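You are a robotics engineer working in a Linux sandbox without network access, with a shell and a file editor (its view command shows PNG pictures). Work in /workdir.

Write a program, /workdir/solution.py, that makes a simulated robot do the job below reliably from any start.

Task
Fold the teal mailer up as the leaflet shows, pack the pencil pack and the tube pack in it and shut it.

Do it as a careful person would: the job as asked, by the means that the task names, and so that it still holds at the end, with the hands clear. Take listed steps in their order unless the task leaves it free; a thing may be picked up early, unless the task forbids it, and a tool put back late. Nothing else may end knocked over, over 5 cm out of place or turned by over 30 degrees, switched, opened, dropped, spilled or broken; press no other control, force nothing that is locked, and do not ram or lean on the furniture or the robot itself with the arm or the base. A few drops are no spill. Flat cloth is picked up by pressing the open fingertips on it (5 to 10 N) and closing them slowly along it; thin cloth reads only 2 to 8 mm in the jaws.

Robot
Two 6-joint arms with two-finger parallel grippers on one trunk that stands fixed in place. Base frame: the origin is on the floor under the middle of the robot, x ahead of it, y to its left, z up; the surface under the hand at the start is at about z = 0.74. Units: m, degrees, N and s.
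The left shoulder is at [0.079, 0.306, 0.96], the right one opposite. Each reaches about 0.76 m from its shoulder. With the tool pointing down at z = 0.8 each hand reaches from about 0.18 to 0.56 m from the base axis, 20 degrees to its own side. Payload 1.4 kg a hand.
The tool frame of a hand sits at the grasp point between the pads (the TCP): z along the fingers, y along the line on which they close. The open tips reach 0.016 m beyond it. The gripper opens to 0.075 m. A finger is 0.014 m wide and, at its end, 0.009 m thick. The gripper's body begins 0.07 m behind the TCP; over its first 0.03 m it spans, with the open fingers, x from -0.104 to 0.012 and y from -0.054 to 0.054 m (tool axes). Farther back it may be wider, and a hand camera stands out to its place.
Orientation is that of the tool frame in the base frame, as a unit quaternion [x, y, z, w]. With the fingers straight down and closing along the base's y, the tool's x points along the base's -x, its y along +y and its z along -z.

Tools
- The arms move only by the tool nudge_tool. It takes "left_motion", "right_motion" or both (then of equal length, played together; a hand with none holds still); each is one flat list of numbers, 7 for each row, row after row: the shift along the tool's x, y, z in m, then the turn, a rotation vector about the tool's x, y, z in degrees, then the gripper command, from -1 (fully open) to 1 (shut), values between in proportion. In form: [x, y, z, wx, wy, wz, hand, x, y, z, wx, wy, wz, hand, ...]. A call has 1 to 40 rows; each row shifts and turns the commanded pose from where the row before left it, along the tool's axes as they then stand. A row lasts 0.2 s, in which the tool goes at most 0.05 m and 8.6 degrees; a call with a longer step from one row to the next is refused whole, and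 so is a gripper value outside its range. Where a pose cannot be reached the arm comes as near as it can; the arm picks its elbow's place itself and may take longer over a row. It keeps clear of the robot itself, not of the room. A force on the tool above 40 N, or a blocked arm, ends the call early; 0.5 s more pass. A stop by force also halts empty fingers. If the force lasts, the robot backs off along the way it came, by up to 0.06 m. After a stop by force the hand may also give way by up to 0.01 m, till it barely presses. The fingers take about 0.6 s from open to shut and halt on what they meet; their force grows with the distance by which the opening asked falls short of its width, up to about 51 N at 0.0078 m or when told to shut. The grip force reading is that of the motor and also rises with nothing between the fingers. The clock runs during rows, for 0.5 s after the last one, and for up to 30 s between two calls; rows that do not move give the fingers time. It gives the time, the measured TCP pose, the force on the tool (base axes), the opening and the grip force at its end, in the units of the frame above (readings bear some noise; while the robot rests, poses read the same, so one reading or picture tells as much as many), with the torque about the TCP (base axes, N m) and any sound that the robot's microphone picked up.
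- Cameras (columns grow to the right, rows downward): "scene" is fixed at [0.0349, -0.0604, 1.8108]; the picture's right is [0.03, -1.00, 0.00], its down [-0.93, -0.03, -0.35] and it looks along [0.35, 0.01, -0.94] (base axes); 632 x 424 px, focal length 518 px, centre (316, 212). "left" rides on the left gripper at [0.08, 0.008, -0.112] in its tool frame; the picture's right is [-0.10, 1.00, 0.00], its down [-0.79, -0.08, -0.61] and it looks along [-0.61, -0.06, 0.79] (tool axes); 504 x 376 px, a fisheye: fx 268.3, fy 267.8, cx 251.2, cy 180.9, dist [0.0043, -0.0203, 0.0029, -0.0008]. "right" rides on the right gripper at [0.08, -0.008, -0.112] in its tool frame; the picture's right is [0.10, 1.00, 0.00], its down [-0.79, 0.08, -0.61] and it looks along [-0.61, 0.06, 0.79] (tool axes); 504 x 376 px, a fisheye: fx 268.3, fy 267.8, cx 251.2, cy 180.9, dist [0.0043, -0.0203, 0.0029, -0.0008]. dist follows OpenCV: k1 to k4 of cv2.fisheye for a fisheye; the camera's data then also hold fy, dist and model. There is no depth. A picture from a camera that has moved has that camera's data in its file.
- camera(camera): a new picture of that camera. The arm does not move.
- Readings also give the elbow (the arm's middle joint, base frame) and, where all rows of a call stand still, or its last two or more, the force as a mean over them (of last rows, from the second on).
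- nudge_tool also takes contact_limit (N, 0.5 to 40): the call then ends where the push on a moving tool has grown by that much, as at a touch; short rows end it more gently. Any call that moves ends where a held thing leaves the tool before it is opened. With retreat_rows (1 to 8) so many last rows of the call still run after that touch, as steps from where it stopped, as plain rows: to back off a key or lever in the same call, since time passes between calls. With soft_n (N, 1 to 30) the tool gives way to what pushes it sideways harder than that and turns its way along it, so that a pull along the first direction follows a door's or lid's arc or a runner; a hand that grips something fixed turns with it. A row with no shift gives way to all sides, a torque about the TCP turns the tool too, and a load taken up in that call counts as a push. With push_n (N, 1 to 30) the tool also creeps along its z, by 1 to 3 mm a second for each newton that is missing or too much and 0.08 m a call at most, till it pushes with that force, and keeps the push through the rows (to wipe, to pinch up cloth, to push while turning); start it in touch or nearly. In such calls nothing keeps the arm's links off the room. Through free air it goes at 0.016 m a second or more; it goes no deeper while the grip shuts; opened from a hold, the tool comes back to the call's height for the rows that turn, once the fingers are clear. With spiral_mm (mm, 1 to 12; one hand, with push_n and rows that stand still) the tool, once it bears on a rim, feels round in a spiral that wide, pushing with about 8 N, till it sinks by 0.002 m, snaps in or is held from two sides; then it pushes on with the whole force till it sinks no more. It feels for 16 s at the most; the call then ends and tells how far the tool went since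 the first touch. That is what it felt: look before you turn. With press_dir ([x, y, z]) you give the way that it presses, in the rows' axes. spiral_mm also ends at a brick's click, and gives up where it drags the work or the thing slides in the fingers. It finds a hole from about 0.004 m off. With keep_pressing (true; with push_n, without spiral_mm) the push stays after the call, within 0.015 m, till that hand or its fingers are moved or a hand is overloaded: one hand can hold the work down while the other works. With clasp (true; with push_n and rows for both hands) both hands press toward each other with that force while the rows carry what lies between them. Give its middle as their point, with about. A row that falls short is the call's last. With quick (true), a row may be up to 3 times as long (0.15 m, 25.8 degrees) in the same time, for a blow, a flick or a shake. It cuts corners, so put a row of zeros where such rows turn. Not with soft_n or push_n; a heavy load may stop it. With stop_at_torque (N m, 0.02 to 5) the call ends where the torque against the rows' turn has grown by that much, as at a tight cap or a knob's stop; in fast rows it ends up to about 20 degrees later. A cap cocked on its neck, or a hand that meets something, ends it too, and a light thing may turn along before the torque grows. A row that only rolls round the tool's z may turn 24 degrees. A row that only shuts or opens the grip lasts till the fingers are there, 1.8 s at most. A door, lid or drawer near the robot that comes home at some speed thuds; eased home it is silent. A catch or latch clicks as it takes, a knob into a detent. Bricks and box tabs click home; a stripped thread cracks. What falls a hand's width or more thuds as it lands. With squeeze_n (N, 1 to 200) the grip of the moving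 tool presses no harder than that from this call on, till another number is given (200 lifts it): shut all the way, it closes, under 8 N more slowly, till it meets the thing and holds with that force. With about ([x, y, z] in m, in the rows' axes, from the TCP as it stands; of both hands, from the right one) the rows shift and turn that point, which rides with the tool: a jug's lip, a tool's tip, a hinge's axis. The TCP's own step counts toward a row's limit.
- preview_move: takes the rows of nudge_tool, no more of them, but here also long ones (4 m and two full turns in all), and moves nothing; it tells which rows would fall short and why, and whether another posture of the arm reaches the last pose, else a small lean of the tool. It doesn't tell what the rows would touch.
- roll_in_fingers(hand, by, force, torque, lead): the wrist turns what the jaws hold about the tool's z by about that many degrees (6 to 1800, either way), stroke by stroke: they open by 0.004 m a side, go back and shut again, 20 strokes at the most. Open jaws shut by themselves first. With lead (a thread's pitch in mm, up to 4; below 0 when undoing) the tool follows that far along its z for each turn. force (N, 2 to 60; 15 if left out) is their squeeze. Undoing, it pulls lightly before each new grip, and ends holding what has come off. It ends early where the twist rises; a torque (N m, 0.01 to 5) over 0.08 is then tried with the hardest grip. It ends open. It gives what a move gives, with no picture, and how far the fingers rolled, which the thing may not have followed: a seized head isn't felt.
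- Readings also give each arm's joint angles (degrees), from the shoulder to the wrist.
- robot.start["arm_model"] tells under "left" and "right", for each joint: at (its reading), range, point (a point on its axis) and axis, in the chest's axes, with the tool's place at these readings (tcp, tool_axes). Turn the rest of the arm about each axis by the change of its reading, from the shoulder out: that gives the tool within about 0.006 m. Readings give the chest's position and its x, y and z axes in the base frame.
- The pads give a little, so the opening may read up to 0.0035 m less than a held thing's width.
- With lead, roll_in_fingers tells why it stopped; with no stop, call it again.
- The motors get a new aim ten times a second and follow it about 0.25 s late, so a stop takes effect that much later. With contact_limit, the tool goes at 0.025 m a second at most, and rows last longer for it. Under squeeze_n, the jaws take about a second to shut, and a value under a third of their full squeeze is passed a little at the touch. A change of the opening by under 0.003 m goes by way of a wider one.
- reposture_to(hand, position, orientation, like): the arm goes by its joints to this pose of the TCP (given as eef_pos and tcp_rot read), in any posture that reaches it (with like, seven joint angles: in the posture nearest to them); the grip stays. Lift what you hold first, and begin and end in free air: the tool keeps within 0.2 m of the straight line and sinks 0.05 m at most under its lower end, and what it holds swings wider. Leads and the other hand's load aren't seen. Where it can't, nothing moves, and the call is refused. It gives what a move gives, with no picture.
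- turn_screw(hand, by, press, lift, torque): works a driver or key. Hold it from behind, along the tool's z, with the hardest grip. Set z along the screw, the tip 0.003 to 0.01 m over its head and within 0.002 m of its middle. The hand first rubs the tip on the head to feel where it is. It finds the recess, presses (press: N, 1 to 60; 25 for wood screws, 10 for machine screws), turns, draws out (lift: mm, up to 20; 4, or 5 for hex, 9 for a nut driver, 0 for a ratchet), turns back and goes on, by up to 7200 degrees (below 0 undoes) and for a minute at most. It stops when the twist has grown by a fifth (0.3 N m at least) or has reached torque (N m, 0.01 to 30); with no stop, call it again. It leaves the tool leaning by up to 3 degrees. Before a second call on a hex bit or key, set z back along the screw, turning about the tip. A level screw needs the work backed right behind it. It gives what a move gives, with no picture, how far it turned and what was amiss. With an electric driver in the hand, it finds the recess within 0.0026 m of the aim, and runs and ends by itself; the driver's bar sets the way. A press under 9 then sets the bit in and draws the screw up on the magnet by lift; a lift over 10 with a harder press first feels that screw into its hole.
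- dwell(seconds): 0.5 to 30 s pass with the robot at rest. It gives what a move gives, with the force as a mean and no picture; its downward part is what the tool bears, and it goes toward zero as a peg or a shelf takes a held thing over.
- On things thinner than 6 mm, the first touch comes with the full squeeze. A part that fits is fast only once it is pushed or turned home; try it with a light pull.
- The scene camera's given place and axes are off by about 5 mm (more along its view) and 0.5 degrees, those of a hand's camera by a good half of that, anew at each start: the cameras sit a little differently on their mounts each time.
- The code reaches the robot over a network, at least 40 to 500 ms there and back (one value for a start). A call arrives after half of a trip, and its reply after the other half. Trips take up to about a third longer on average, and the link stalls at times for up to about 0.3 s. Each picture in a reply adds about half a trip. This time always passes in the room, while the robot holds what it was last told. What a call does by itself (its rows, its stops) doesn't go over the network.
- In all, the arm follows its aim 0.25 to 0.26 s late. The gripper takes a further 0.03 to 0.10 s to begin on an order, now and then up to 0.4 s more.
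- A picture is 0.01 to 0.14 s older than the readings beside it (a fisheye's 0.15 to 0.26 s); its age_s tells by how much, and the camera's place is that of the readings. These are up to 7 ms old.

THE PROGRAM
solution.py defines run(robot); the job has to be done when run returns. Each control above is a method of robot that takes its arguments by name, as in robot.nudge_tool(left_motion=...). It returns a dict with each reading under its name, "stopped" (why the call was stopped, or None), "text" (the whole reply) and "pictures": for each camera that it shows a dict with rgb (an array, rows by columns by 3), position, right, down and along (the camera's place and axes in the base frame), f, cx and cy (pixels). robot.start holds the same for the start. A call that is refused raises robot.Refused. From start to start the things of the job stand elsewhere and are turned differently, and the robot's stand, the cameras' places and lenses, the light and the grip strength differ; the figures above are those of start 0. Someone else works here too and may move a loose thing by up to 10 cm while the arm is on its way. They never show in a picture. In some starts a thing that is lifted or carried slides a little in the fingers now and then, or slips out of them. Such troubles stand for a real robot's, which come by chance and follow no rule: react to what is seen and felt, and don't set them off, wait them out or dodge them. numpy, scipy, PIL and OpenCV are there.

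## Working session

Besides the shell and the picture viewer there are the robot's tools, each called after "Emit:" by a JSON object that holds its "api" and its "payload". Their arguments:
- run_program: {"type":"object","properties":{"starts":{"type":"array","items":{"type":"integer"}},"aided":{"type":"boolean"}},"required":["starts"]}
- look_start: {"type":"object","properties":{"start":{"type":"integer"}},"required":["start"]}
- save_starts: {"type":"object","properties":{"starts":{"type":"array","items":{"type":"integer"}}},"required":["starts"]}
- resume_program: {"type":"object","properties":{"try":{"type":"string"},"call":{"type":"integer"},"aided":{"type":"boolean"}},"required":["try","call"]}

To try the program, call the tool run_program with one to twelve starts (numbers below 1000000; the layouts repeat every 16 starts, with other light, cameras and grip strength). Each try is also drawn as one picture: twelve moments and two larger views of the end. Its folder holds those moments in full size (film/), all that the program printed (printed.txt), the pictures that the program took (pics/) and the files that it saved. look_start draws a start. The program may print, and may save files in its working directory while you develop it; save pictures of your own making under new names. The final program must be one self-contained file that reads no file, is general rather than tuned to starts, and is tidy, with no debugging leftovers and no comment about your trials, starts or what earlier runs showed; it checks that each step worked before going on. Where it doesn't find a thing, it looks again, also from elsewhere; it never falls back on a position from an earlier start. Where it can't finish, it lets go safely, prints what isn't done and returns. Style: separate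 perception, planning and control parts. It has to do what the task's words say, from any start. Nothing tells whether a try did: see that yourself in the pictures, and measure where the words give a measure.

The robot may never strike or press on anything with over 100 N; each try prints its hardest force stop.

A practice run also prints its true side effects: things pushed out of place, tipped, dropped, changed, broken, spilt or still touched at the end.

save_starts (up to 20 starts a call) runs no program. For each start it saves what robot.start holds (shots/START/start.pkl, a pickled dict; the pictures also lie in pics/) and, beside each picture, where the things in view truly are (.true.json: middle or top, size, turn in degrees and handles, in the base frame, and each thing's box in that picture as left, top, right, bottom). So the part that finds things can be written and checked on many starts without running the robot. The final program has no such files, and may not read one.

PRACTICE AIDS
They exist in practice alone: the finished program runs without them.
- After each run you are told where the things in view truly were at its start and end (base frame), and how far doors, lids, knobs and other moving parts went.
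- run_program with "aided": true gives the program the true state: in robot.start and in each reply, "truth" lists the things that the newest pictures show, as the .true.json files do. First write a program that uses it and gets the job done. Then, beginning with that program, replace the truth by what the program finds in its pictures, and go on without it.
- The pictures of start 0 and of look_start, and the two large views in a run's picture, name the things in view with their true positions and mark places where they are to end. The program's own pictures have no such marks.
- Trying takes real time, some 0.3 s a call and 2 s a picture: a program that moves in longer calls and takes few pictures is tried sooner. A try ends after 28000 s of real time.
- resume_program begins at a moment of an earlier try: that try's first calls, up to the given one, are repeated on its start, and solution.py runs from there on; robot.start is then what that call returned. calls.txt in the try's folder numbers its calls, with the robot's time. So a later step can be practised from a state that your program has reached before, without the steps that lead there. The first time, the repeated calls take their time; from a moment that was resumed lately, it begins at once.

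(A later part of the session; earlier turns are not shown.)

```bash
cd /workdir && cat src/c_control.py
```

```text
from b4_plans import *
# ======================================================================================
# Control
# ======================================================================================


def need(condition, otherwise):
    if not condition:
        raise Setback(otherwise)


class Arm:
    """What one arm was told and what it read, and how both differ from where the tool truly is."""

    def __init__(self, hand, belief, reply):
        self.hand, self.belief, self.kinematics = hand, belief, KINEMATICS[hand]
        self.local, self.drift = np.zeros(6), np.zeros(6)
        self.take(reply)
        self.told, self.way, self.astray = self.read, Way(self.pose, self.width), False

    def take(self, reply):
        self.read = pose(reply[self.hand + "_eef_pos"], Rotation.from_quat(reply[self.hand + "_tcp_rot"]).as_matrix())
        q = self.kinematics.solve(self.read)
        self.q = np.radians(np.delete(reply[self.hand + "_joint angles"], 2)) if q is None else q
        self.width, self.posture = reply[self.hand + "_gripper_width"], reply[self.hand + "_joint angles"]
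        self.force, self.grip = np.array(reply[self.hand + "_force"]), reply[self.hand + "_gripper_force"]

    def restart(self):
        """After a stop the command lies only roughly where the arm is."""
        self.told, self.way, self.astray = self.read, Way(self.pose, self.way.opening), True

    @property
    def offsets(self):
        return self.belief.x[Belief.JOINTS[self.hand]]

    @property
    def holding(self):
        clamping = self.width > max(self.way.opening, 0) + 0.7 * MM and self.way.opening < 10 * MM
        return clamping or np.linalg.norm(self.way.force) > 3

    @property
    def pose(self):
        return nudged(self.kinematics.forward(self.q + self.offsets), self.local)

    @property
    def lag(self):
        """How far the fingertips are from where they should be."""
        return float(np.linalg.norm(apply(self.pose, self.way.point) - apply(self.way.T, self.way.point)))

    def joints_for(self, T):
        """The readings at which the tool truly has this pose, or very nearly so where a joint meets its limit."""
        q = self.kinematics.solve(nudged(T, -self.local))
        within = None if q is None else np.clip(q - self.offsets, Kinematics.LOW, Kinematics.HIGH)
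        need(q is not None and np.degrees(abs(q - self.offsets - within)).max() < 8,
             f"the {self.hand} hand cannot reach {np.round(T[:3, 3], 3)}")
        return within

    def rows(self, ways, shift, degrees, hold):
        """Commanded poses and grips along the ways, led on for the joints' friction and give."""
        path, last = [], self.way
        for way in ways:
            way.opening = last.opening if way.opening is None else way.opening
            count = max(steps(last.T, way.T, shift, degrees), int(np.linalg.norm(way.force - last.force) / 5) + 1)
            path += [last.toward(way, (i + 1) / count) for i in range(count)]
            last = way
        joints = [self.joints_for(way.T) for way in [self.way] + path]
        rows, told = [], self.told
        for way, before, q in zip(path, joints, joints[1:]):
            reversal = np.radians(1.5 if np.linalg.norm(way.force) > 15 else 0.1)
            self.drift = np.clip(self.drift + (q - before) / reversal, -1, 1)
            target = self.kinematics.forward(q + SAG + STICTION * self.drift + give(self.kinematics, q, way.wrench()))
            count = steps(told, target, 0.049, 8.5)
            grip = float(np.clip(1 - 2 * way.opening / OPEN, -1, 1))
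            rows += [(between(told, target, (i + 1) / count), grip) for i in range(count)]
            told = target
        self.way = last
        return rows + rows[-1:] * hold


class Rig:
    """The robot's two arms and three cameras, with what is known about the mailer and the room."""

    def __init__(self, robot):
        self.robot, self.belief, self.room = robot, Belief(), Room()
        self.random, self.clicks = np.random.default_rng(0), 0
        self.arms = {hand: Arm(hand, self.belief, robot.start) for hand in HANDS}
        self.mounts = {hand: find_mount(Picture(robot.start["pictures"][hand]), hand) for hand in HANDS}

    @property
    def M(self):
        return self.belief.place()

    def move(self, hand, ways, shift=0.04, degrees=8, hold=0, **options):
        self.move_together({hand: ways}, shift, degrees, hold, **options)

    def move_together(self, ways, shift=0.04, degrees=8, hold=0, **options):
        """Move hands along their ways in steps no longer than shift and degrees, then hold for some rows."""
        rows = {hand: self.arms[hand].rows(listed(way), shift, degrees, hold) for hand, way in ways.items()}
        length = max(map(len, rows.values()))
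        for first in range(0, length, 40):
            motions, told = {}, {hand: self.arms[hand].told for hand in rows}
            for hand, path in rows.items():
                numbers = motions[hand + "_motion"] = []
                for T, grip in (path + path[-1:] * (length - len(path)))[first:first + 40]:
                    step, told[hand] = inverse(told[hand]) @ T, T
                    numbers += [round(float(n), 6) for n in (*step[:3, 3], *np.degrees(log_rot(step[:3, :3])), grip)]
            reply = self._call(self.robot.nudge_tool, **motions, **options)
            for hand in rows:
                self.arms[hand].told = told[hand]
            self._take(reply)

    def _take(self, reply):
        trouble = reply["stopped"]
        for hand, arm in self.arms.items():
            arm.take(reply)
            short = [reply[key] for key in reply if key.startswith(hand) and "out of reach" in key]
            if reply["stopped"] or short:
                arm.restart()
                trouble = trouble or f"the {hand} hand fell short: {short[0]}"
        if trouble:
            raise (Slip if "left the tool" in trouble else Setback)(trouble)

    def route(self, hand, goal, but=None):
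        arm = self.arms[hand]
        goal.opening = arm.way.opening if goal.opening is None else goal.opening
        return route(hand, arm.way, goal, np.vstack([self.belief.points(), self.room.points(but)]),
                     self.arms[OTHER[hand]].pose)

    def go(self, hand, goal, but=None, **options):
        """Move a hand through free air, unless it is there already."""
        way = self.arms[hand].way
        if steps(way.T, goal.T, 0.012, 3) > 1 or way.opening != goal.opening:
            self.move(hand, self.route(hand, goal, but), **options)

    def view(self, camera):
        picture = Picture(self._call(self.robot.camera, camera=camera)["pictures"][camera])
        arms = {hand: (arm.q, arm.width) for hand, arm in self.arms.items()}
        return View(picture, arms, *((camera, self.mounts[camera]) if camera in HANDS else ()))

    def sighting(self, view):
        return Sighting(self.belief, view, self.room)

    def learn(self, view):
        return self.adopt(track(self.belief, view, self.room, self.random), view)

    def adopt(self, fit, view):
        """Believe a fit and give it, if it shows the mailer; the arms' ways keep meaning the poses they are in."""
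        if not fit.sound:
            return None
        before = {hand: arm.pose for hand, arm in self.arms.items()}
        self.belief.x, self.belief.P = fit.x, fit.P
        if view.hand:
            self.arms[view.hand].local = fit.x[Belief.LOCAL].copy()
        for hand, arm in self.arms.items():
            arm.way.T = arm.pose @ inverse(before[hand]) @ arm.way.T
        return fit

    def look(self, camera):
        self.belief.disturb(2 * MM, 1)
        return self.learn(self.view(camera))

    def choose(self, hand, *guesses):
        """Look, and believe whichever of these guesses at some creases explains the picture best."""
        view, beliefs = self.view(hand), [copy.deepcopy(self.belief) for _ in guesses]
        for belief, angles in zip(beliefs, guesses):
            for name, degrees in angles.items():
                belief.expect_angle(name, degrees, 3)
        best = max((Sighting(belief, view, self.room).fit(self.random) for belief in beliefs),
                   key=lambda fit: fit.merit)
        if not best.sound:
            best = max((track(belief, view, self.room, self.random) for belief in beliefs), key=lambda fit: fit.merit)
        need(self.adopt(best, view), f"the {hand} hand's camera does not find the mailer")

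    def expect(self, spread, angles):
        for name, degrees in angles.items():
            self.belief.expect_angle(name, degrees, spread)

    def approach(self, hand, ways_at, but=None, **options):
        """Go to the ways that belong to the mailer's place and look from there; follow if it lies elsewhere."""
        for _ in range(3):
            first, *further = ways_at(self.M)
            if self.arms[hand].astray:
                self.move(hand, self.route(hand, first, but), **options)
                self._anchor(hand)
            self.move(hand, self.route(hand, first, but) + further, **options)
            need(self.look(hand) or self.arms[OTHER[hand]].holding,
                 f"the {hand} hand's camera does not find the mailer")
            if steps(self.arms[hand].way.T, ways_at(self.M)[-1].T, 0.018, 9) == 1:
                return self.M
        raise Setback("the mailer does not keep still")

    def let_go(self, hand, opening=0.03, back=0.08, up=0.0):
        """Take the force off, open the jaws and draw back along the fingers."""
        arm = self.arms[hand]
        here = Way(arm.pose, arm.way.opening)
        options = [backed(Way(here.T, opening), back * t, up * t + rise) for t in (1, 0.6, 0.3) for rise in (0, 0.04)]
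        away = next((way for way in options if comfort(hand, way) > 3), Way(here.T, opening))
        self.move(hand, [here] + [Way(here.T, opening) for _ in range(3)] + [away], shift=0.02, squeeze_n=200)

    def retire(self, *hands, spot=()):
        """Bring free hands to their perches."""
        goals = {hand: perch(hand, *spot) for hand in hands or HANDS}
        ways = {hand: self.route(hand, goal) for hand, goal in goals.items()
                if steps(self.arms[hand].way.T, goal.T, 0.03, 8) > 1}
        if ways:
            self.move_together(ways, squeeze_n=200)
        for hand in goals:
            self._anchor(hand)

    def _anchor(self, hand):
        """After a stop, name the commanded pose outright, so that the rows that follow count from a known place."""
        arm = self.arms[hand]
        if not arm.astray:
            return
        position, orientation = arm.told[:3, 3].tolist(), Rotation.from_matrix(arm.told[:3, :3]).as_quat().tolist()
        self._take(self._call(self.robot.reposture_to, hand=arm.hand, position=position, orientation=orientation,
                              like=list(arm.posture)))
        arm.astray = False

    def _call(self, control, **arguments):
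        try:
            reply = control(**arguments)
        except self.robot.Refused as refusal:
            raise Setback(str(refusal)) from refusal
        self.clicks += "click" in str(reply.get("heard"))
        return reply
```

```bash
cd /workdir && sed -n 1,330p src/d_skills.py
```

```text
from c_control import *


class Flaps:
    """Pinching up, clamping and bending the flaps of the blank, and carrying it by them."""

    def __init__(self, rig):
        self.rig = rig

    def pinch(self, handle, enough):
        """Tip a flap up, stroke after stroke, till it rests at this angle or more.

        A stroke is lighter after one that was stopped, and firmer after one that did nothing."""
        rig, firmness, before, closed = self.rig, 0.65, -90, True
        for _ in range(8):
            M = rig.approach(handle.hand, lambda M: [handle.pinching(M, handle.root, w) for w in (60, 22)],
                             squeeze_n=200)
            angle = rig.belief.angle(handle.name)
            if angle >= enough:
                return
            if not closed:
                firmness *= 0.8
            elif angle < before + 3:
                firmness = min(firmness * 1.3, 0.9)
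            before, closed = angle, self.tip_up(handle, M, firmness)
        raise Setback(f"the {handle.name} flap does not come up")

    def tip_up(self, handle, M, firmness):
        """One finger holds the flap's root down while the other tips its edge up, as long as the edge stays on it.

        The jaws close on the edge under the given share of the press; tells whether they could."""
        rig, hand, arm, press = self.rig, handle.hand, self.rig.arms[handle.hand], handle.PRESS
        angle, closed = rig.belief.angle(handle.name), False
        rig.move(hand, handle.pinching(M, handle.root, 10), shift=0.004)
        x = handle.root - 0.7 * (handle.where(M, arm.pose, handle.HEEL)[0] - handle.root)
        rig.move(hand, handle.pinching(M, x, 3, press=1), shift=0.002)
        x = handle.where(M, arm.pose, handle.HEEL)[0]
        rig.move(hand, handle.pinching(M, x, 1, press=firmness * press))
        flex = handle.where(M, arm.pose, handle.HEEL) - (x, 1)

        def on_heel(*keys):
            heel = -(arm.width / 2 + FINGER) / MM
            x, w = handle.where(M, arm.pose, heel) - flex
            return [handle.pinching(M, x, w + up, lift, share * press, heel, opening)
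                    for lift, share, opening, up in keys]

        rig.expect(20, {handle.name: angle + 12})
        with contextlib.suppress(Setback):
            rig.move(hand, handle.pinching(M, x, 1, 0, firmness * press, handle.HEEL + 2.5, handle.length - 4), hold=7,
                     squeeze_n=7.5)
            closed = True
            rig.move(hand, handle.pinching(M, x, 1, 0, 0.85 * press, handle.HEEL + 2.5, handle.length - 4))
            rig.move(hand, on_heel((0.2, 1, handle.length - 14, 0)), degrees=0.9 if angle < 8 else 3, squeeze_n=11)
            tipping = [(t, 1.05 - 0.2 * t, handle.length - 14, 0) for t in np.arange(2, 7) / 6]
            rig.move(hand, on_heel(*tipping), degrees=2.6)
        for _ in range(2):
            lift, share = (handle.tipped(M, arm.pose), 0) if arm.astray else (1, 0.4)
            ways = on_heel((lift, share, 75, 0), (lift, 0, 75, 2), (0.85 * lift, 0, 75, 24), (0.1 * lift, 0, 75, 69))
            with contextlib.suppress(Setback):
                rig.move(hand, ways[0], hold=2, squeeze_n=200)
                break
        rig.move(hand, ways[1:], shift=0.02)
        rig.belief.disturb(4 * MM, 2)
        return closed

    def clamp(self, handle, standing, depth=DEPTH):
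        """Close the jaws on a lifted flap; gives the angle at which they hold it."""
        rig, hand = self.rig, handle.hand

        def entry(M):
            return handle.entry(M, max(rig.belief.angle(handle.name), 20), depth, standing)

        ways = entry(rig.approach(hand, lambda M: entry(M)["near"], squeeze_n=200))
        need(rig.belief.angle(handle.name) > (30 if standing else 15),
             f"the {handle.name} flap lies too low to be clamped")
        rig.expect(20, {handle.name: 45})
        rig.move(hand, ways["astride"], shift=0.012 if standing else 0.008)
        rig.move(hand, ways["close"], 0.006, 4, 1)
        self.check_clamp(handle)
        return 88 if standing else 62

    def check_clamp(self, handle):
        need(0.7 * MM < self.rig.arms[handle.hand].width < 5.5 * MM, f"the {handle.name} flap is not in the jaws")

    def bend(self, handle, M, start, end, depth=DEPTH):
        angles = np.linspace(start, end, int(abs(end - start) / 8) + 2)[1:]
        self.rig.move(handle.hand, [handle.held(M, a, depth, press=1 + 3 * (a > 125)) for a in angles], degrees=7)

    def carry(self, handle, path, angle, depth=DEPTH):
        self.rig.belief.expect_place(path[len(path) // 2], 0.06, 25)
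        self.rig.move(handle.hand, [handle.held(M, angle, depth, up=2) for M in path], 0.03, 7)
        self.check_clamp(handle)
        self.rig.belief.expect_place(path[-1], 7 * MM, 3.5)

    def release(self, handle, M, angle, rest, depth=DEPTH):
        """Ease the flap back toward its rest as far as the arm can follow, and let it go."""
        rig, hand = self.rig, handle.hand
        eased = next((a for a in np.arange(max(rest + 8, 45), angle, 5)
                      if least_comfort(hand, [handle.held(M, a, d) for d in (depth, -30)]) > 8), angle)
        self.bend(handle, M, angle, eased, depth)
        rig.move(hand, handle.held(M, eased, depth, 30), hold=2)
        *exits, nearest = (handle.held(M, eased, d, 30) for d in (-30, -15, -5))
        rig.move(hand, next((way for way in exits if comfort(hand, way) > 3), nearest), shift=0.02)
        rig.expect(8, {handle.name: rest})
        rig.belief.disturb((eased - rest) * 0.3 * MM, 2)

    def hop(self, hop):
        """Carry the mailer as planned, unless the pinch has pushed the hold out of reach."""
        rig, handle = self.rig, hop.handle
        if hop.pinch:
            self.pinch(hop.pinch, handle.STANDING if hop.standing else handle.LOW)
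            if hop.pinch.hand != handle.hand:
                rig.retire(hop.pinch.hand)
        before = rig.belief.angle(handle.name)
        if hop.pinch and least_comfort(handle.hand, listed(handle.entry(rig.M, before, DEPTH, hop.standing))) < 0:
            return
        angle = self.clamp(handle, hop.standing)
        M, shape = rig.M, apply(inverse(rig.M), rig.belief.points())
        if hop.angle != angle:
            self.bend(handle, M, angle, hop.angle)
        path = slide(M, hop.path[-1], shape, rig.room)
        self.carry(handle, path, hop.angle)
        self.release(handle, path[-1], hop.angle, max(before, rest_angle(hop.angle)))

    def crease_front(self, stations):
        """Bend the front wall far over, so that it stays up, and bring the blank to the next station."""
        rig, side = self.rig, stations.side
        handle, depth = Handle("front", HAND_AT[side], -side, -30 * side), 15
        angle = self.clamp(handle, True, depth)
        M = rig.M
        rig.expect(20, {"front": 70})
        self.bend(handle, M, angle, 154, depth)
        self.bend(handle, M, 154, 88, depth)
        path = slide(M, stations.back, apply(inverse(M), rig.belief.points()), rig.room)
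        self.carry(handle, path, 88, depth)
        self.release(handle, path[-1], 88, 78, depth)
        rig.expect(5, {name: min(rig.belief.angle(name), 12) for name in ("front ear+", "front ear-")})

    def crease_back(self, side):
        """With the floor held down, pull the back wall up by the tuck and push it far over by the lid."""
        rig, hand, holder = self.rig, HAND_AT[side], HAND_AT[-side]
        flat = rig.belief.angle("back") < 12
        if flat and rig.belief.angle("tuck") < Handle.LOW:
            margin, handle = Porter(rig.belief, rig.room).pinch("tuck", rig.M)
            need(margin > 2, "the tuck flap is out of reach")
            rig.retire(OTHER[handle.hand])
            self.pinch(handle, Handle.LOW)
        rig.retire(hand)
        rig.approach(holder, lambda M: [floor_hold(M, side, up) for up in (90, 40)])
        if flat:
            self.clamp(Handle("tuck", hand, side, 0, -10), False)
        M = rig.M
        rig.move(holder, floor_hold(M, side, 2, 1), shift=0.008)
        rig.move(holder, floor_hold(M, side, 0, 17))
        rig.expect(8, {"front": min(rig.belief.angle("front"), 70)})
        handle = Handle("back", hand, side, 0, -10)

        def plan(M):
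            return back_wall_ways(M, handle, *(rig.belief.angle(name) for name in ("back", "lid", "tuck")))

        if flat:
            ways = plan(M)
            rig.expect(25, {"back": 45, "lid": -15, "tuck": 20})
            rig.move(hand, ways["pull"] + ways["lower"])
            self.check_clamp(handle)
            rig.move(hand, ways["open"], hold=2)
        else:
            ways = plan(rig.approach(hand, lambda M: plan(M)["near"], squeeze_n=200))
            rig.expect(25, {"back": 60, "lid": -20, "tuck": 15})
        rig.move(hand, ways["slide"], shift=0.015)
        rig.move(hand, ways["clamp"], hold=3)
        self.check_clamp(handle)
        rig.expect(20, {"back ear+": -25, "back ear-": -25})
        rig.move(hand, ways["fold"], shift=0.015)
        leave = [floor_hold(M, side, up, 0, out) for up, out in ((0, 0), (47, 22), (72, 42), (110, 115))]
        rig.move(holder, leave, shift=0.02)
        for way in ways["crease"]:
            rig.move(hand, way, hold=1)
        rig.move(hand, ways["stand"], shift=0.015)
        rig.move(hand, ways["free"], hold=2)
        rig.move(hand, ways["leave"], shift=0.02)
        rig.expect(6, {"back": 86, "lid": -42, "tuck": 11})
        rig.expect(12, {"back ear+": -40, "back ear-": -40})
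        rig.belief.disturb(4 * MM, 2)


class Sides:
    """Turning the ears in and rolling the side walls over them."""

    def __init__(self, rig):
        self.rig, self.clicks = rig, {}

    def hold_front(self, side, u, w, lean, outward=0):
        rig, hand = self.rig, HAND_AT[side]

        def astride(M, w):
            return front_hold(M, side, u, w, lean, outward, 35, rig.belief.angle("front"))

        M = rig.approach(hand, lambda M: [astride(M, 85)], squeeze_n=200)
        rig.move(hand, [astride(M, 45), front_hold(M, side, u, w, lean, outward, 35)], shift=0.015)
        rig.move(hand, front_hold(M, side, u, w, lean, outward), hold=3)
        need(0.7 * MM < rig.arms[hand].width < 5.5 * MM, "the front wall is not in the jaws")
        rig.expect(3, {"front": 89 - outward})

    def hold_wall(self, side):
        rig, hand = self.rig, HAND_AT[side]
        M = rig.approach(hand, lambda M: [wall_hold(M, side, 30, 65)], squeeze_n=200)
        rig.move(hand, wall_hold(M, side, 30, -6), shift=0.015)
        rig.move(hand, wall_hold(M, side, 7.5, -6), hold=3)
        need(6 * MM < rig.arms[hand].width < 13 * MM, "the side wall is not in the jaws")

    def pin(self, side, station, press):
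        """Slide the held mailer to a station and press it on the table there."""
        rig, hand = self.rig, HAND_AT[side]
        T = station @ inverse(rig.M) @ rig.arms[hand].way.T
        rig.move(hand, [Way(T), Way(T, force=-press * UP)], 0.012, 4)
        rig.belief.expect_place(station, 6 * MM, 3)

    def turn_ears(self, side):
        """Sweep both ears in, and again each one that does not stay there."""
        rig, hand = self.rig, HAND_AT[side]
        ears = {wall: wall + " ear" + TAG[side] for wall in ("back", "front")}
        for stroke in range(8):
            enough = 80 if stroke < 5 else 74
            wall = next((wall for wall, ear in ears.items() if rig.belief.angle(ear) < enough), None)
            if wall is None:
                return
            ways = ear_ways(rig.approach(hand, lambda M: ear_ways(M, side, wall)["above"]), side, wall)
            rig.expect(6, {name: rig.belief.angle(name) for name in ("back", "lid", *ears.values())})
            rig.expect(35, {ears[wall]: 65})
            for part, shift in (("behind", 0.015), ("hook", 0.012), ("sweep", 0.010), ("leave", 0.015)):
                rig.move(hand, ways[part], shift)
            rig.look(hand)
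        raise Setback("the ears do not stay turned in")

    def stand_back_wall(self, side):
        """Take the back ear and set its wall square."""
        rig, hand = self.rig, HAND_AT[side]
        M = rig.approach(hand, lambda M: [ear_grip(M, side, rig.belief.angle("back"), 34, 45)])
        wall = rig.belief.angle("back")
        rig.move(hand, [ear_grip(M, side, wall, 34), ear_grip(M, side, wall, 0)], shift=0.012, hold=2)
        rig.move(hand, ear_grip(M, side, 93, 0, press=3), degrees=3)
        rig.move(hand, [ear_grip(M, side, 90, 0), ear_grip(M, side, 90, 30)], hold=2)
        rig.move(hand, ear_grip(M, side, 90, 30, 45), shift=0.02)
        rig.expect(3, {"back": 87})

    def roll_wall(self, side, last):
        """The holder tips the box so that a fingertip gets under the side flap, which is then rolled over the ears."""
        rig, hand, holder = self.rig, HAND_AT[side], HAND_AT[-side]
        M = rig.approach(hand, lambda M: [side_tip(M, side, 240, 60)])
        hold, before = inverse(M) @ rig.arms[holder].way.T, rig.arms[holder].pose[:3, 3]
        curl, creep = rig.belief.angle("inner" + TAG[side]), 3 * last
        rig.move(hand, side_tip(M, side, 228 + creep, 15), shift=0.015)
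        rig.move(holder, [Way(M @ hold), Way(tilted(M, side, 9) @ hold)], degrees=3)
        rig.move(hand, [side_tip(M, side, 199 + creep, 16), side_tip(M, side, 195 + creep, 27)], shift=0.012)
        rig.move(holder, [Way(M @ hold), Way(M @ hold, force=-10 * UP)], degrees=3)
        M = shifted(M, (rig.arms[holder].pose[:3, 3] - before) * [1, 1, 0])
        rig.expect(30, side_creases(side, 45, 30, 30))
        for part in ("lift", "stand"):
            rig.move(hand, side_ways(M, side, part, curl), 0.012, 4)
            if rig.arms[hand].lag > 0.015:
                rig.let_go(hand, rig.arms[hand].width)
                raise Setback("the side flap catches on the finger")
        rig.expect(30, side_creases(side, 45, 45, 45))
        rig.move(hand, side_ways(M, side, "over", curl), 0.008, 4)
        self.double_up(M, side, last)

    def roll_again(self, side, last):
        """One finger pushes a side wall that has sprung open upright, and the other comes down on its inner half."""
        rig, hand = self.rig, HAND_AT[side]
        M = rig.approach(hand, lambda M: [backed(sprung_ways(M, side)[0], 0.06)], squeeze_n=200)
        rig.move(hand, sprung_ways(M, side), 0.008, 4)
        self.double_up(M, side, last)

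    def double_up(self, M, side, last):
        """Shut the jaws on a side flap that stands between them, so that its inner half comes down inside."""
        rig, hand, holder = self.rig, HAND_AT[side], HAND_AT[-side]
        (leaning, upright), self.clicks[side] = side_ways(M, side, "squeeze"), rig.clicks
        rig.expect(20, side_creases(side, *SPRUNG))
        if last:
            rig.let_go(holder)
            rig.retire(holder)
        rig.move(hand, side_ways(M, side, "down"), 0.012, 4)
        rig.move(hand, Way(leaning.T, 0), 0.012, 4, 5, squeeze_n=22)
        rig.move(hand, Way(upright.T, 0, -3 * UP), degrees=3, hold=3, squeeze_n=8)
        need(6 * MM < rig.arms[hand].width < 13 * MM, "the side wall is not doubled up in the jaws")
        rig.expect(2, {wall + " ear" + TAG[side]: 90 for wall in ("front", "back")})
        self.seat(M, side)

    def seat(self, M, side):
        """With the jaws lightly shut on a doubled-up side wall, stroke its inner half down till its tab clicks."""
        rig, hand, arm = self.rig, HAND_AT[side], self.rig.arms[HAND_AT[side]]
        for attempt in range(5):
            if attempt or arm.grip > 16:
                rig.move(hand, [wall_hold(M, side, 8.2, 3), wall_hold(M, side, 14, 3)], shift=0.004, hold=1,
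                         squeeze_n=200)
                rig.move(hand, wall_hold(M, side, 0, 3), hold=5, squeeze_n=7)
            rig.move(hand, wall_hold(M, side, 8.2), hold=3, squeeze_n=200)
            with contextlib.suppress(Slip):
                rig.move(hand, wall_hold(M, side, 8.2, -10, 14), shift=0.003, hold=1)
            if self.home(side) and (arm.grip < 22 or attempt > 1):
                break
        rig.expect(3, side_creases(side, *SHUT))
        rig.belief.disturb(4 * MM, 3)
        rig.let_go(hand, 0.03 if self.home(side) else 0.07)

    def home(self, side):
        """Whether a side wall's tab has clicked since that wall was last rolled."""
        return self.rig.clicks > self.clicks.get(side, np.inf)

    def stands(self, side):
        """Look whether a rolled side wall has stayed shut or has sprung open."""
        rig, hand = self.rig, HAND_AT[side]
        rig.move(hand, rig.route(hand, ridge_way(rig.M, side, 115)))
        rig.choose(hand, side_creases(side, *SHUT), side_creases(side, *SPRUNG))
        return rig.belief.angle("outer" + TAG[side]) > 75

    def press_ridge(self, side):
        """Press on a side wall till its tab clicks into the floor."""
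        rig, hand = self.rig, HAND_AT[side]
        rig.move(hand, ridge_way(rig.M, side, 66), shift=0.015)
        for press in (6, 13, 19):
            rig.move(hand, ridge_way(rig.M, side, 62, press))
            if self.home(side):
                break
        rig.move(hand, [ridge_way(rig.M, side, 64), ridge_way(rig.M, side, 115)], shift=0.015)


class Packs:
    """Looking at the packs from close by, picking them up and setting them down."""
```

```bash
cd /workdir && sed -n 330,600p src/d_skills.py
```

```text
    """Looking at the packs from close by, picking them up and setting them down."""

    LOW, OVER_WALL = 0.03, 0.076

    def __init__(self, rig):
        self.rig = rig

    def spot(self, pack, hand, expected, radius=0.16):
        """A pack's pose from a hand's camera, if it is near the expected one; in the mailer it may lie higher."""
        rig = self.rig
        sighting, best, quality = rig.sighting(rig.view(hand)), None, pack.faint
        heights = (0.002, 0.02, 0.04) if in_mailer(inverse(rig.M) @ expected, 0.05) else (0.002,)
        for base in sorted(TABLE + np.array(heights), key=lambda base: abs(base - expected[2, 3])):
            P, found = find_pack(sighting, pack, base, expected[:3, 3], radius)
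            if found > quality:
                best, quality = P @ pose(R=turn(UP, 180 * (apart(P, expected)[1] > 90))), found + 0.03
            if quality > pack.clear:
                break
        return best

    def inspect(self, pack, P):
        """Look from above whether a pack lies about here, and note what is seen."""
        rig = self.rig
        hand = "left" if P[1, 3] > 0 else "right"
        rig.retire(OTHER[hand])
        rig.go(hand, lookout(hand, np.clip(P[:3, 3], (0.28, -0.46, 0), (min(rig.room.foot - 0.07, 0.6), 0.46, 1))),
               squeeze_n=200)
        seen = self.spot(pack, hand, P)
        if seen is None:
            rig.room.empty.setdefault(pack, []).append(P[:3, 3])
        else:
            rig.room.packs[pack] = seen

    def take(self, pack, P, plan, opening):
        """Grip a pack lying at P as planned; the plan is made again if a close look finds it elsewhere."""
        rig, room = self.rig, self.rig.room
        for _ in range(4):
            transfer = plan(P)
            need(transfer, f"the {pack.name} cannot be gripped where it lies")
            hand, arm = transfer.hand, rig.arms[transfer.hand]
            rig.retire(OTHER[hand])
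            rig.go(hand, Way(drawn_in(hand, P @ transfer.pick, 0.075), OPEN), squeeze_n=200)
            expected, P = P, self.spot(pack, hand, P)
            room.packs.pop(pack, None)
            room.hints[pack] = expected if P is None else P
            need(P is not None, f"the {pack.name} is no longer there")
            distance, degrees = apart(P, expected)
            if distance < 0.025 and degrees < 10 and comfort(hand, Way(P @ transfer.pick)) > 0:
                break
        else:
            raise Setback(f"the {pack.name} does not keep still")
        pick = P @ transfer.pick
        rig.move(hand, [Way(shifted(pick, UP * up), opening) for up in (0.035, 0.008)], shift=0.012)
        if P[2, 3] < TABLE + 0.01:
            rig.move(hand, Way(shifted(pick, -UP * 0.006), force=-3 * UP), shift=0.002)
            clearance = 0.006 - 0.04 * abs(pick[2, 1])
            pick = shifted(pick, UP * np.clip(arm.pose[2, 3] - pick[2, 3] + clearance, -0.008, 0.004))
        rig.move(hand, [Way(pick), Way(pick), Way(pick, 0)], hold=6, squeeze_n=30)
        if abs(arm.width - pack.size[2]) < 5 * MM:
            self.topple(hand)
        elif not self.holds(pack, hand):
            room.empty.setdefault(pack, []).append(P[:3, 3])
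            room.hints[pack] = table_pose(*P[:2, 3], yaw_of(P))
        need(self.holds(pack, hand), f"the {pack.name} is not in the jaws")
        return transfer

    def topple(self, hand):
        """Push over a pack that stands on its narrow side between the jaws, away from the mailer."""
        T = shifted(self.rig.arms[hand].way.T, UP * 0.022)
        away = T[:3, 1] * np.sign(T[:3, 1] @ (T[:3, 3] - self.rig.M[:3, 3]))
        self.rig.move(hand, [Way(T, 0.04), Way(shifted(T, away * 0.01), OPEN), Way(shifted(T, away * 0.055))],
                      shift=0.008, squeeze_n=200)

    def holds(self, pack, hand):
        return abs(self.rig.arms[hand].width - pack.size[1] + 2 * MM) < 6 * MM

    @contextlib.contextmanager
    def carrying(self, pack, transfer):
        """After a setback, set a held pack down off the mailer; it is next looked for where the hand left it."""
        rig, hand, hints = self.rig, transfer.hand, self.rig.room.hints
        origin = hints[pack] @ transfer.pick
        try:
            yield
        except Setback:
            held = rig.arms[hand].pose @ inverse(transfer.grip)
            hints[pack] = table_pose(*held[:2, 3], yaw_of(held))
            rig.room.packs.pop(pack, None)
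            if self.holds(pack, hand):
                place = hints[pack] @ transfer.grip
                if in_mailer(inverse(rig.M) @ hints[pack], 0.08):
                    place = origin
                    rig.move(hand, rig.route(hand, Way(drawn_in(hand, place, self.OVER_WALL))), shift=0.03)
                hints[pack] = self.put(pack, transfer, place)
            raise
        hints.pop(pack)

    def put(self, pack, transfer, place):
        """Set the held pack down with the hand at this pose; gives the pack's pose."""
        rig, hand, arm = self.rig, transfer.hand, self.rig.arms[transfer.hand]
        ups = (max(arm.way.T[2, 3] - place[2, 3], 0.02), 0.012)
        rig.move(hand, [Way(shifted(place, UP * up)) for up in ups], shift=0.012)
        rig.move(hand, Way(place, force=-3 * UP), shift=0.003)
        need(self.holds(pack, hand), f"the {pack.name} is no longer in the jaws")
        here, slack = arm.pose, pack.size[1] + 0.009
        leave = [Way(shifted(here, UP * 0.045)), Way(drawn_in(hand, here, 0.065)),
                 Way(drawn_in(hand, here, 0.085), OPEN)]
        rig.move(hand, [Way(here)] + [Way(here, slack) for _ in range(4)] + leave, shift=0.02, squeeze_n=200)
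        Q = here @ inverse(transfer.grip)
        return pose([*Q[:2, 3], (place @ inverse(transfer.grip))[2, 3]], turn(UP, yaw_of(Q)))

    def lift(self, transfer, height):
        """Bring the held pack's bottom to this height over the table, or at least clear of what it lay on."""
        T = self.rig.arms[transfer.hand].way.T
        lift = max(TABLE + height - (T @ inverse(transfer.grip))[2, 3], 0.012)
        self.rig.move(transfer.hand, Way(drawn_in(transfer.hand, T, lift)), shift=0.015)

    def set_aside(self, pack, P, plan):
        rig = self.rig
        transfer = self.take(pack, P, plan, 0.07)
        with self.carrying(pack, transfer):
            self.lift(transfer, self.LOW)
            rig.move(transfer.hand, rig.route(transfer.hand, Way(shifted(transfer.place, UP * self.LOW))), shift=0.03)
            rig.room.packs[pack] = self.put(pack, transfer, transfer.place)

    def ways_in(self, hand, over):
        """Low over the table to beside the mailer, and then just clear of its wall."""
        rig = self.rig
        outward = rig.M[:3, 0] * np.sign(rig.M[:3, 0] @ (rig.arms[hand].way.T[:3, 3] - rig.M[:3, 3]))
        beside = [Way(shifted(over, outward * distance + UP * (self.LOW - self.OVER_WALL)))
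                  for distance in (0.175, 0.21, 0.26, 0.32)]
        beside = [way for way in beside
                  if comfort(hand, way) > 3 and thing_gap(way.T, 0.04, rig.belief.points()) > 0.012]
        options = []
        for way in beside:
            high = Way(drawn_in(hand, beside[0].T, self.OVER_WALL - self.LOW))
            with contextlib.suppress(Setback):
                options.append(rig.route(hand, way) + [beside[0], high, Way(over)])
        return min(options or [rig.route(hand, Way(over))],
                   key=lambda ways: max(way.T[2, 3] for way in ways) + len(ways) * 0.1 * MM)

    def see_mailer(self, pack, hand, P):
        """Look at the mailer past a pack that is at P; with other cameras too, if the hand's own leaves doubt."""
        rig = self.rig
        rig.room.packs[pack] = P
        fit = rig.look(hand)
        need(fit and fit.good or rig.look(OTHER[hand]) or fit or rig.look("scene"), "the mailer is not to be seen")

    def stow(self, pack, P, plan, opening):
        """Move a pack into the mailer, which is looked at from above and followed, and see where both then lie."""
        rig = self.rig
        transfer = self.take(pack, P, plan, opening)
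        hand, arm, place = transfer.hand, rig.arms[transfer.hand], inverse(rig.M) @ transfer.place
        over = shifted(place, UP * (self.OVER_WALL - pack.berth[2]))
        with self.carrying(pack, transfer):
            if in_mailer(inverse(rig.M) @ rig.room.hints[pack], 0.06):
                self.lift(transfer, self.OVER_WALL)
            else:
                self.lift(transfer, self.LOW)
                rig.move(hand, self.ways_in(hand, rig.M @ over), shift=0.03)
            for _ in range(3):
                self.see_mailer(pack, hand, arm.pose @ inverse(transfer.grip))
                if steps(arm.way.T, rig.M @ over, 0.025, 12) == 1:
                    break
                need(least_comfort(hand, [Way(over), Way(place)], rig.M) > 0,
                     "the mailer has gone out of this grip's reach")
                rig.move(hand, rig.route(hand, Way(rig.M @ over), pack), shift=0.03)
            else:
                raise Setback("the mailer does not keep still")
            expected = self.put(pack, transfer, rig.M @ place)
        seen = self.spot(pack, hand, expected, 0.09)
        self.see_mailer(pack, hand, expected if seen is None else seen)


class Lid:
    """Standing the lid up, turning its wings and tuck flap in, and lowering it."""

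    def __init__(self, rig):
        self.rig, self.squared = rig, False

    def stand(self):
        rig = self.rig

        def ways(M):
            return raise_lid_ways(M, rig.belief.angle("back") + rig.belief.angle("lid"))

        way = ways(rig.approach("right", lambda M: [backed(ways(M)["astride"][0], 0.11)], squeeze_n=200))
        rig.expect(20, {"lid": -25})
        rig.move("right", way["astride"], shift=0.015)
        rig.move("right", way["raise"], 0.010, 5)
        rig.move("right", way["clamp"], hold=3)
        need(0.7 * MM < rig.arms["right"].width < 8 * MM, "the lid is not in the jaws")
        rig.move("right", way["hold"])
        rig.expect(3, {"back": 90, "lid": -1})
        rig.expect(6, {"tuck": 6})

    def turn_wing(self, wing):
        """Roll a wing flat against the lid, which is then held upright."""
        rig, hand = self.rig, wing.hand

        def plan(M):
            lean = rig.belief.angle("back") + rig.belief.angle("lid") - 90
            return wing.ways(M, 0 if rig.arms[OTHER[hand]].holding else lean)

        ways = plan(rig.approach(hand, lambda M: plan(M)["above"]))
        rig.expect(35, {wing.name: 60})
        rig.move(hand, ways["behind"], shift=0.02)
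        rig.move(hand, ways["turn"], shift=0.008)
        rig.move(hand, ways["roll"], shift=0.008)
        rig.move(hand, ways["clamp"], shift=0.008, hold=3)
        need(0.7 * MM < rig.arms[hand].width < 8 * MM, f"the {hand} wing and the lid are not in the jaws")
        rig.move(hand, ways["hold"], 0.01, 5)
        rig.expect(2, {wing.name: 172, "lid": 0})
        rig.belief.disturb(3 * MM, 2)

    def leave_wing(self, wing):
        self.rig.move(wing.hand, wing.ways(self.rig.M)["leave"], shift=0.012)
        self.rig.expect(10, {wing.name: 96})

    def lower(self):
        """The left hand turns the lid while the right one keeps the tuck flap bent, till that is inside the box."""
        rig = self.rig
        M = rig.M
        rig.go("right", backed(tuck_way(M, 0, -15, 4), 0, 0.035))
        rig.expect(35, {"tuck": 50})
        rig.move("right", tuck_way(M, 0, -15, 4), shift=0.02)
        rig.move("right", [tuck_way(M, 0, *key) for key in TUCK_KEYS], shift=0.008)
        rig.expect(35, {"lid": 30})
        for keys in STEER_KEYS:
            rig.move_together(dict(zip(HANDS, map(list, zip(*(steer_ways(M, *key) for key in keys))))), shift=0.02)

        def clamp(opening=0, p=LEFT_WING.clamp, force=(0, 0, 0)):
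            return LEFT_WING.on_lid(M, p, 71, opening, force)

        leave = [tuck_way(M, 71, 100, -22, 28, 0), tuck_way(M, 71, 100, -22, 22, 0, 12),
                 at(M, (0, -64, 120), aim(35, -15, 0))]
        rig.move_together({"left": clamp(force=(0, 0, 2)), "right": leave}, shift=0.012)
        rig.move("right", [lid_top(M, -30, 112), lid_top(M, -32, 93, 2)], shift=0.008)
        rig.move("left", [clamp(8), clamp(8), clamp(12, (75, 68, 0)), clamp(12, (125, 95, -4))], shift=0.01)
        rig.expect(10, {LEFT_WING.name: 100})
        rig.expect(4, {"front": 87})
        rig.belief.expect_place(M @ pose((-0.012, 0.006, 0), turn(UP, 11)), 4 * MM, 3)
        self.press_down(M)

    def press_down(self, M):
        rig = self.rig
        rig.move("right", [lid_top(M, -34, 80, 3), lid_top(M, -36, 65, 5)], shift=0.006)
        rig.move("right", lid_top(M, -36, 62, 7), shift=0.003)
        rig.move("right", [lid_top(M, -36, w) for w in (66, 80, 130)], shift=0.008)
        rig.expect(20, {"lid": 80})
        rig.expect(8, {"tuck": 88})
        rig.belief.disturb(8 * MM, 5)

    def is_shut(self):
        """Look from the side whether the lid lies on the box, stands ajar or has sprung open."""
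        rig = self.rig
        rig.retire("left")
        rig.go("right", beside_lid(rig.M), squeeze_n=200)
        guesses = ((90, 89), (76, 101), (58, 70), (36, 65), (12, 52))
        rig.choose("right", *({"lid": lid, "tuck": tuck} for lid, tuck in guesses))
        return rig.belief.angle("lid") > 83

    def square(self):
        """Press the front wall, which the tuck flap has pushed out a little, back against the box."""
        rig, M, self.squared = self.rig, self.rig.M, True
        for hand, way in square_ways(M, 20, 50).items():
            rig.go(hand, way)
        for keys, shift in ((((20,),), 0.015), (((4,), (0, 0, 5)), 0.005), (((4,), (20,), (20, 50)), 0.015)):
            ways = [square_ways(M, *key) for key in keys]
            rig.move_together({hand: [way[hand] for way in ways] for hand in HANDS}, shift)
        rig.expect(2, {"front": 90})
        rig.belief.disturb(5 * MM, 3)
```

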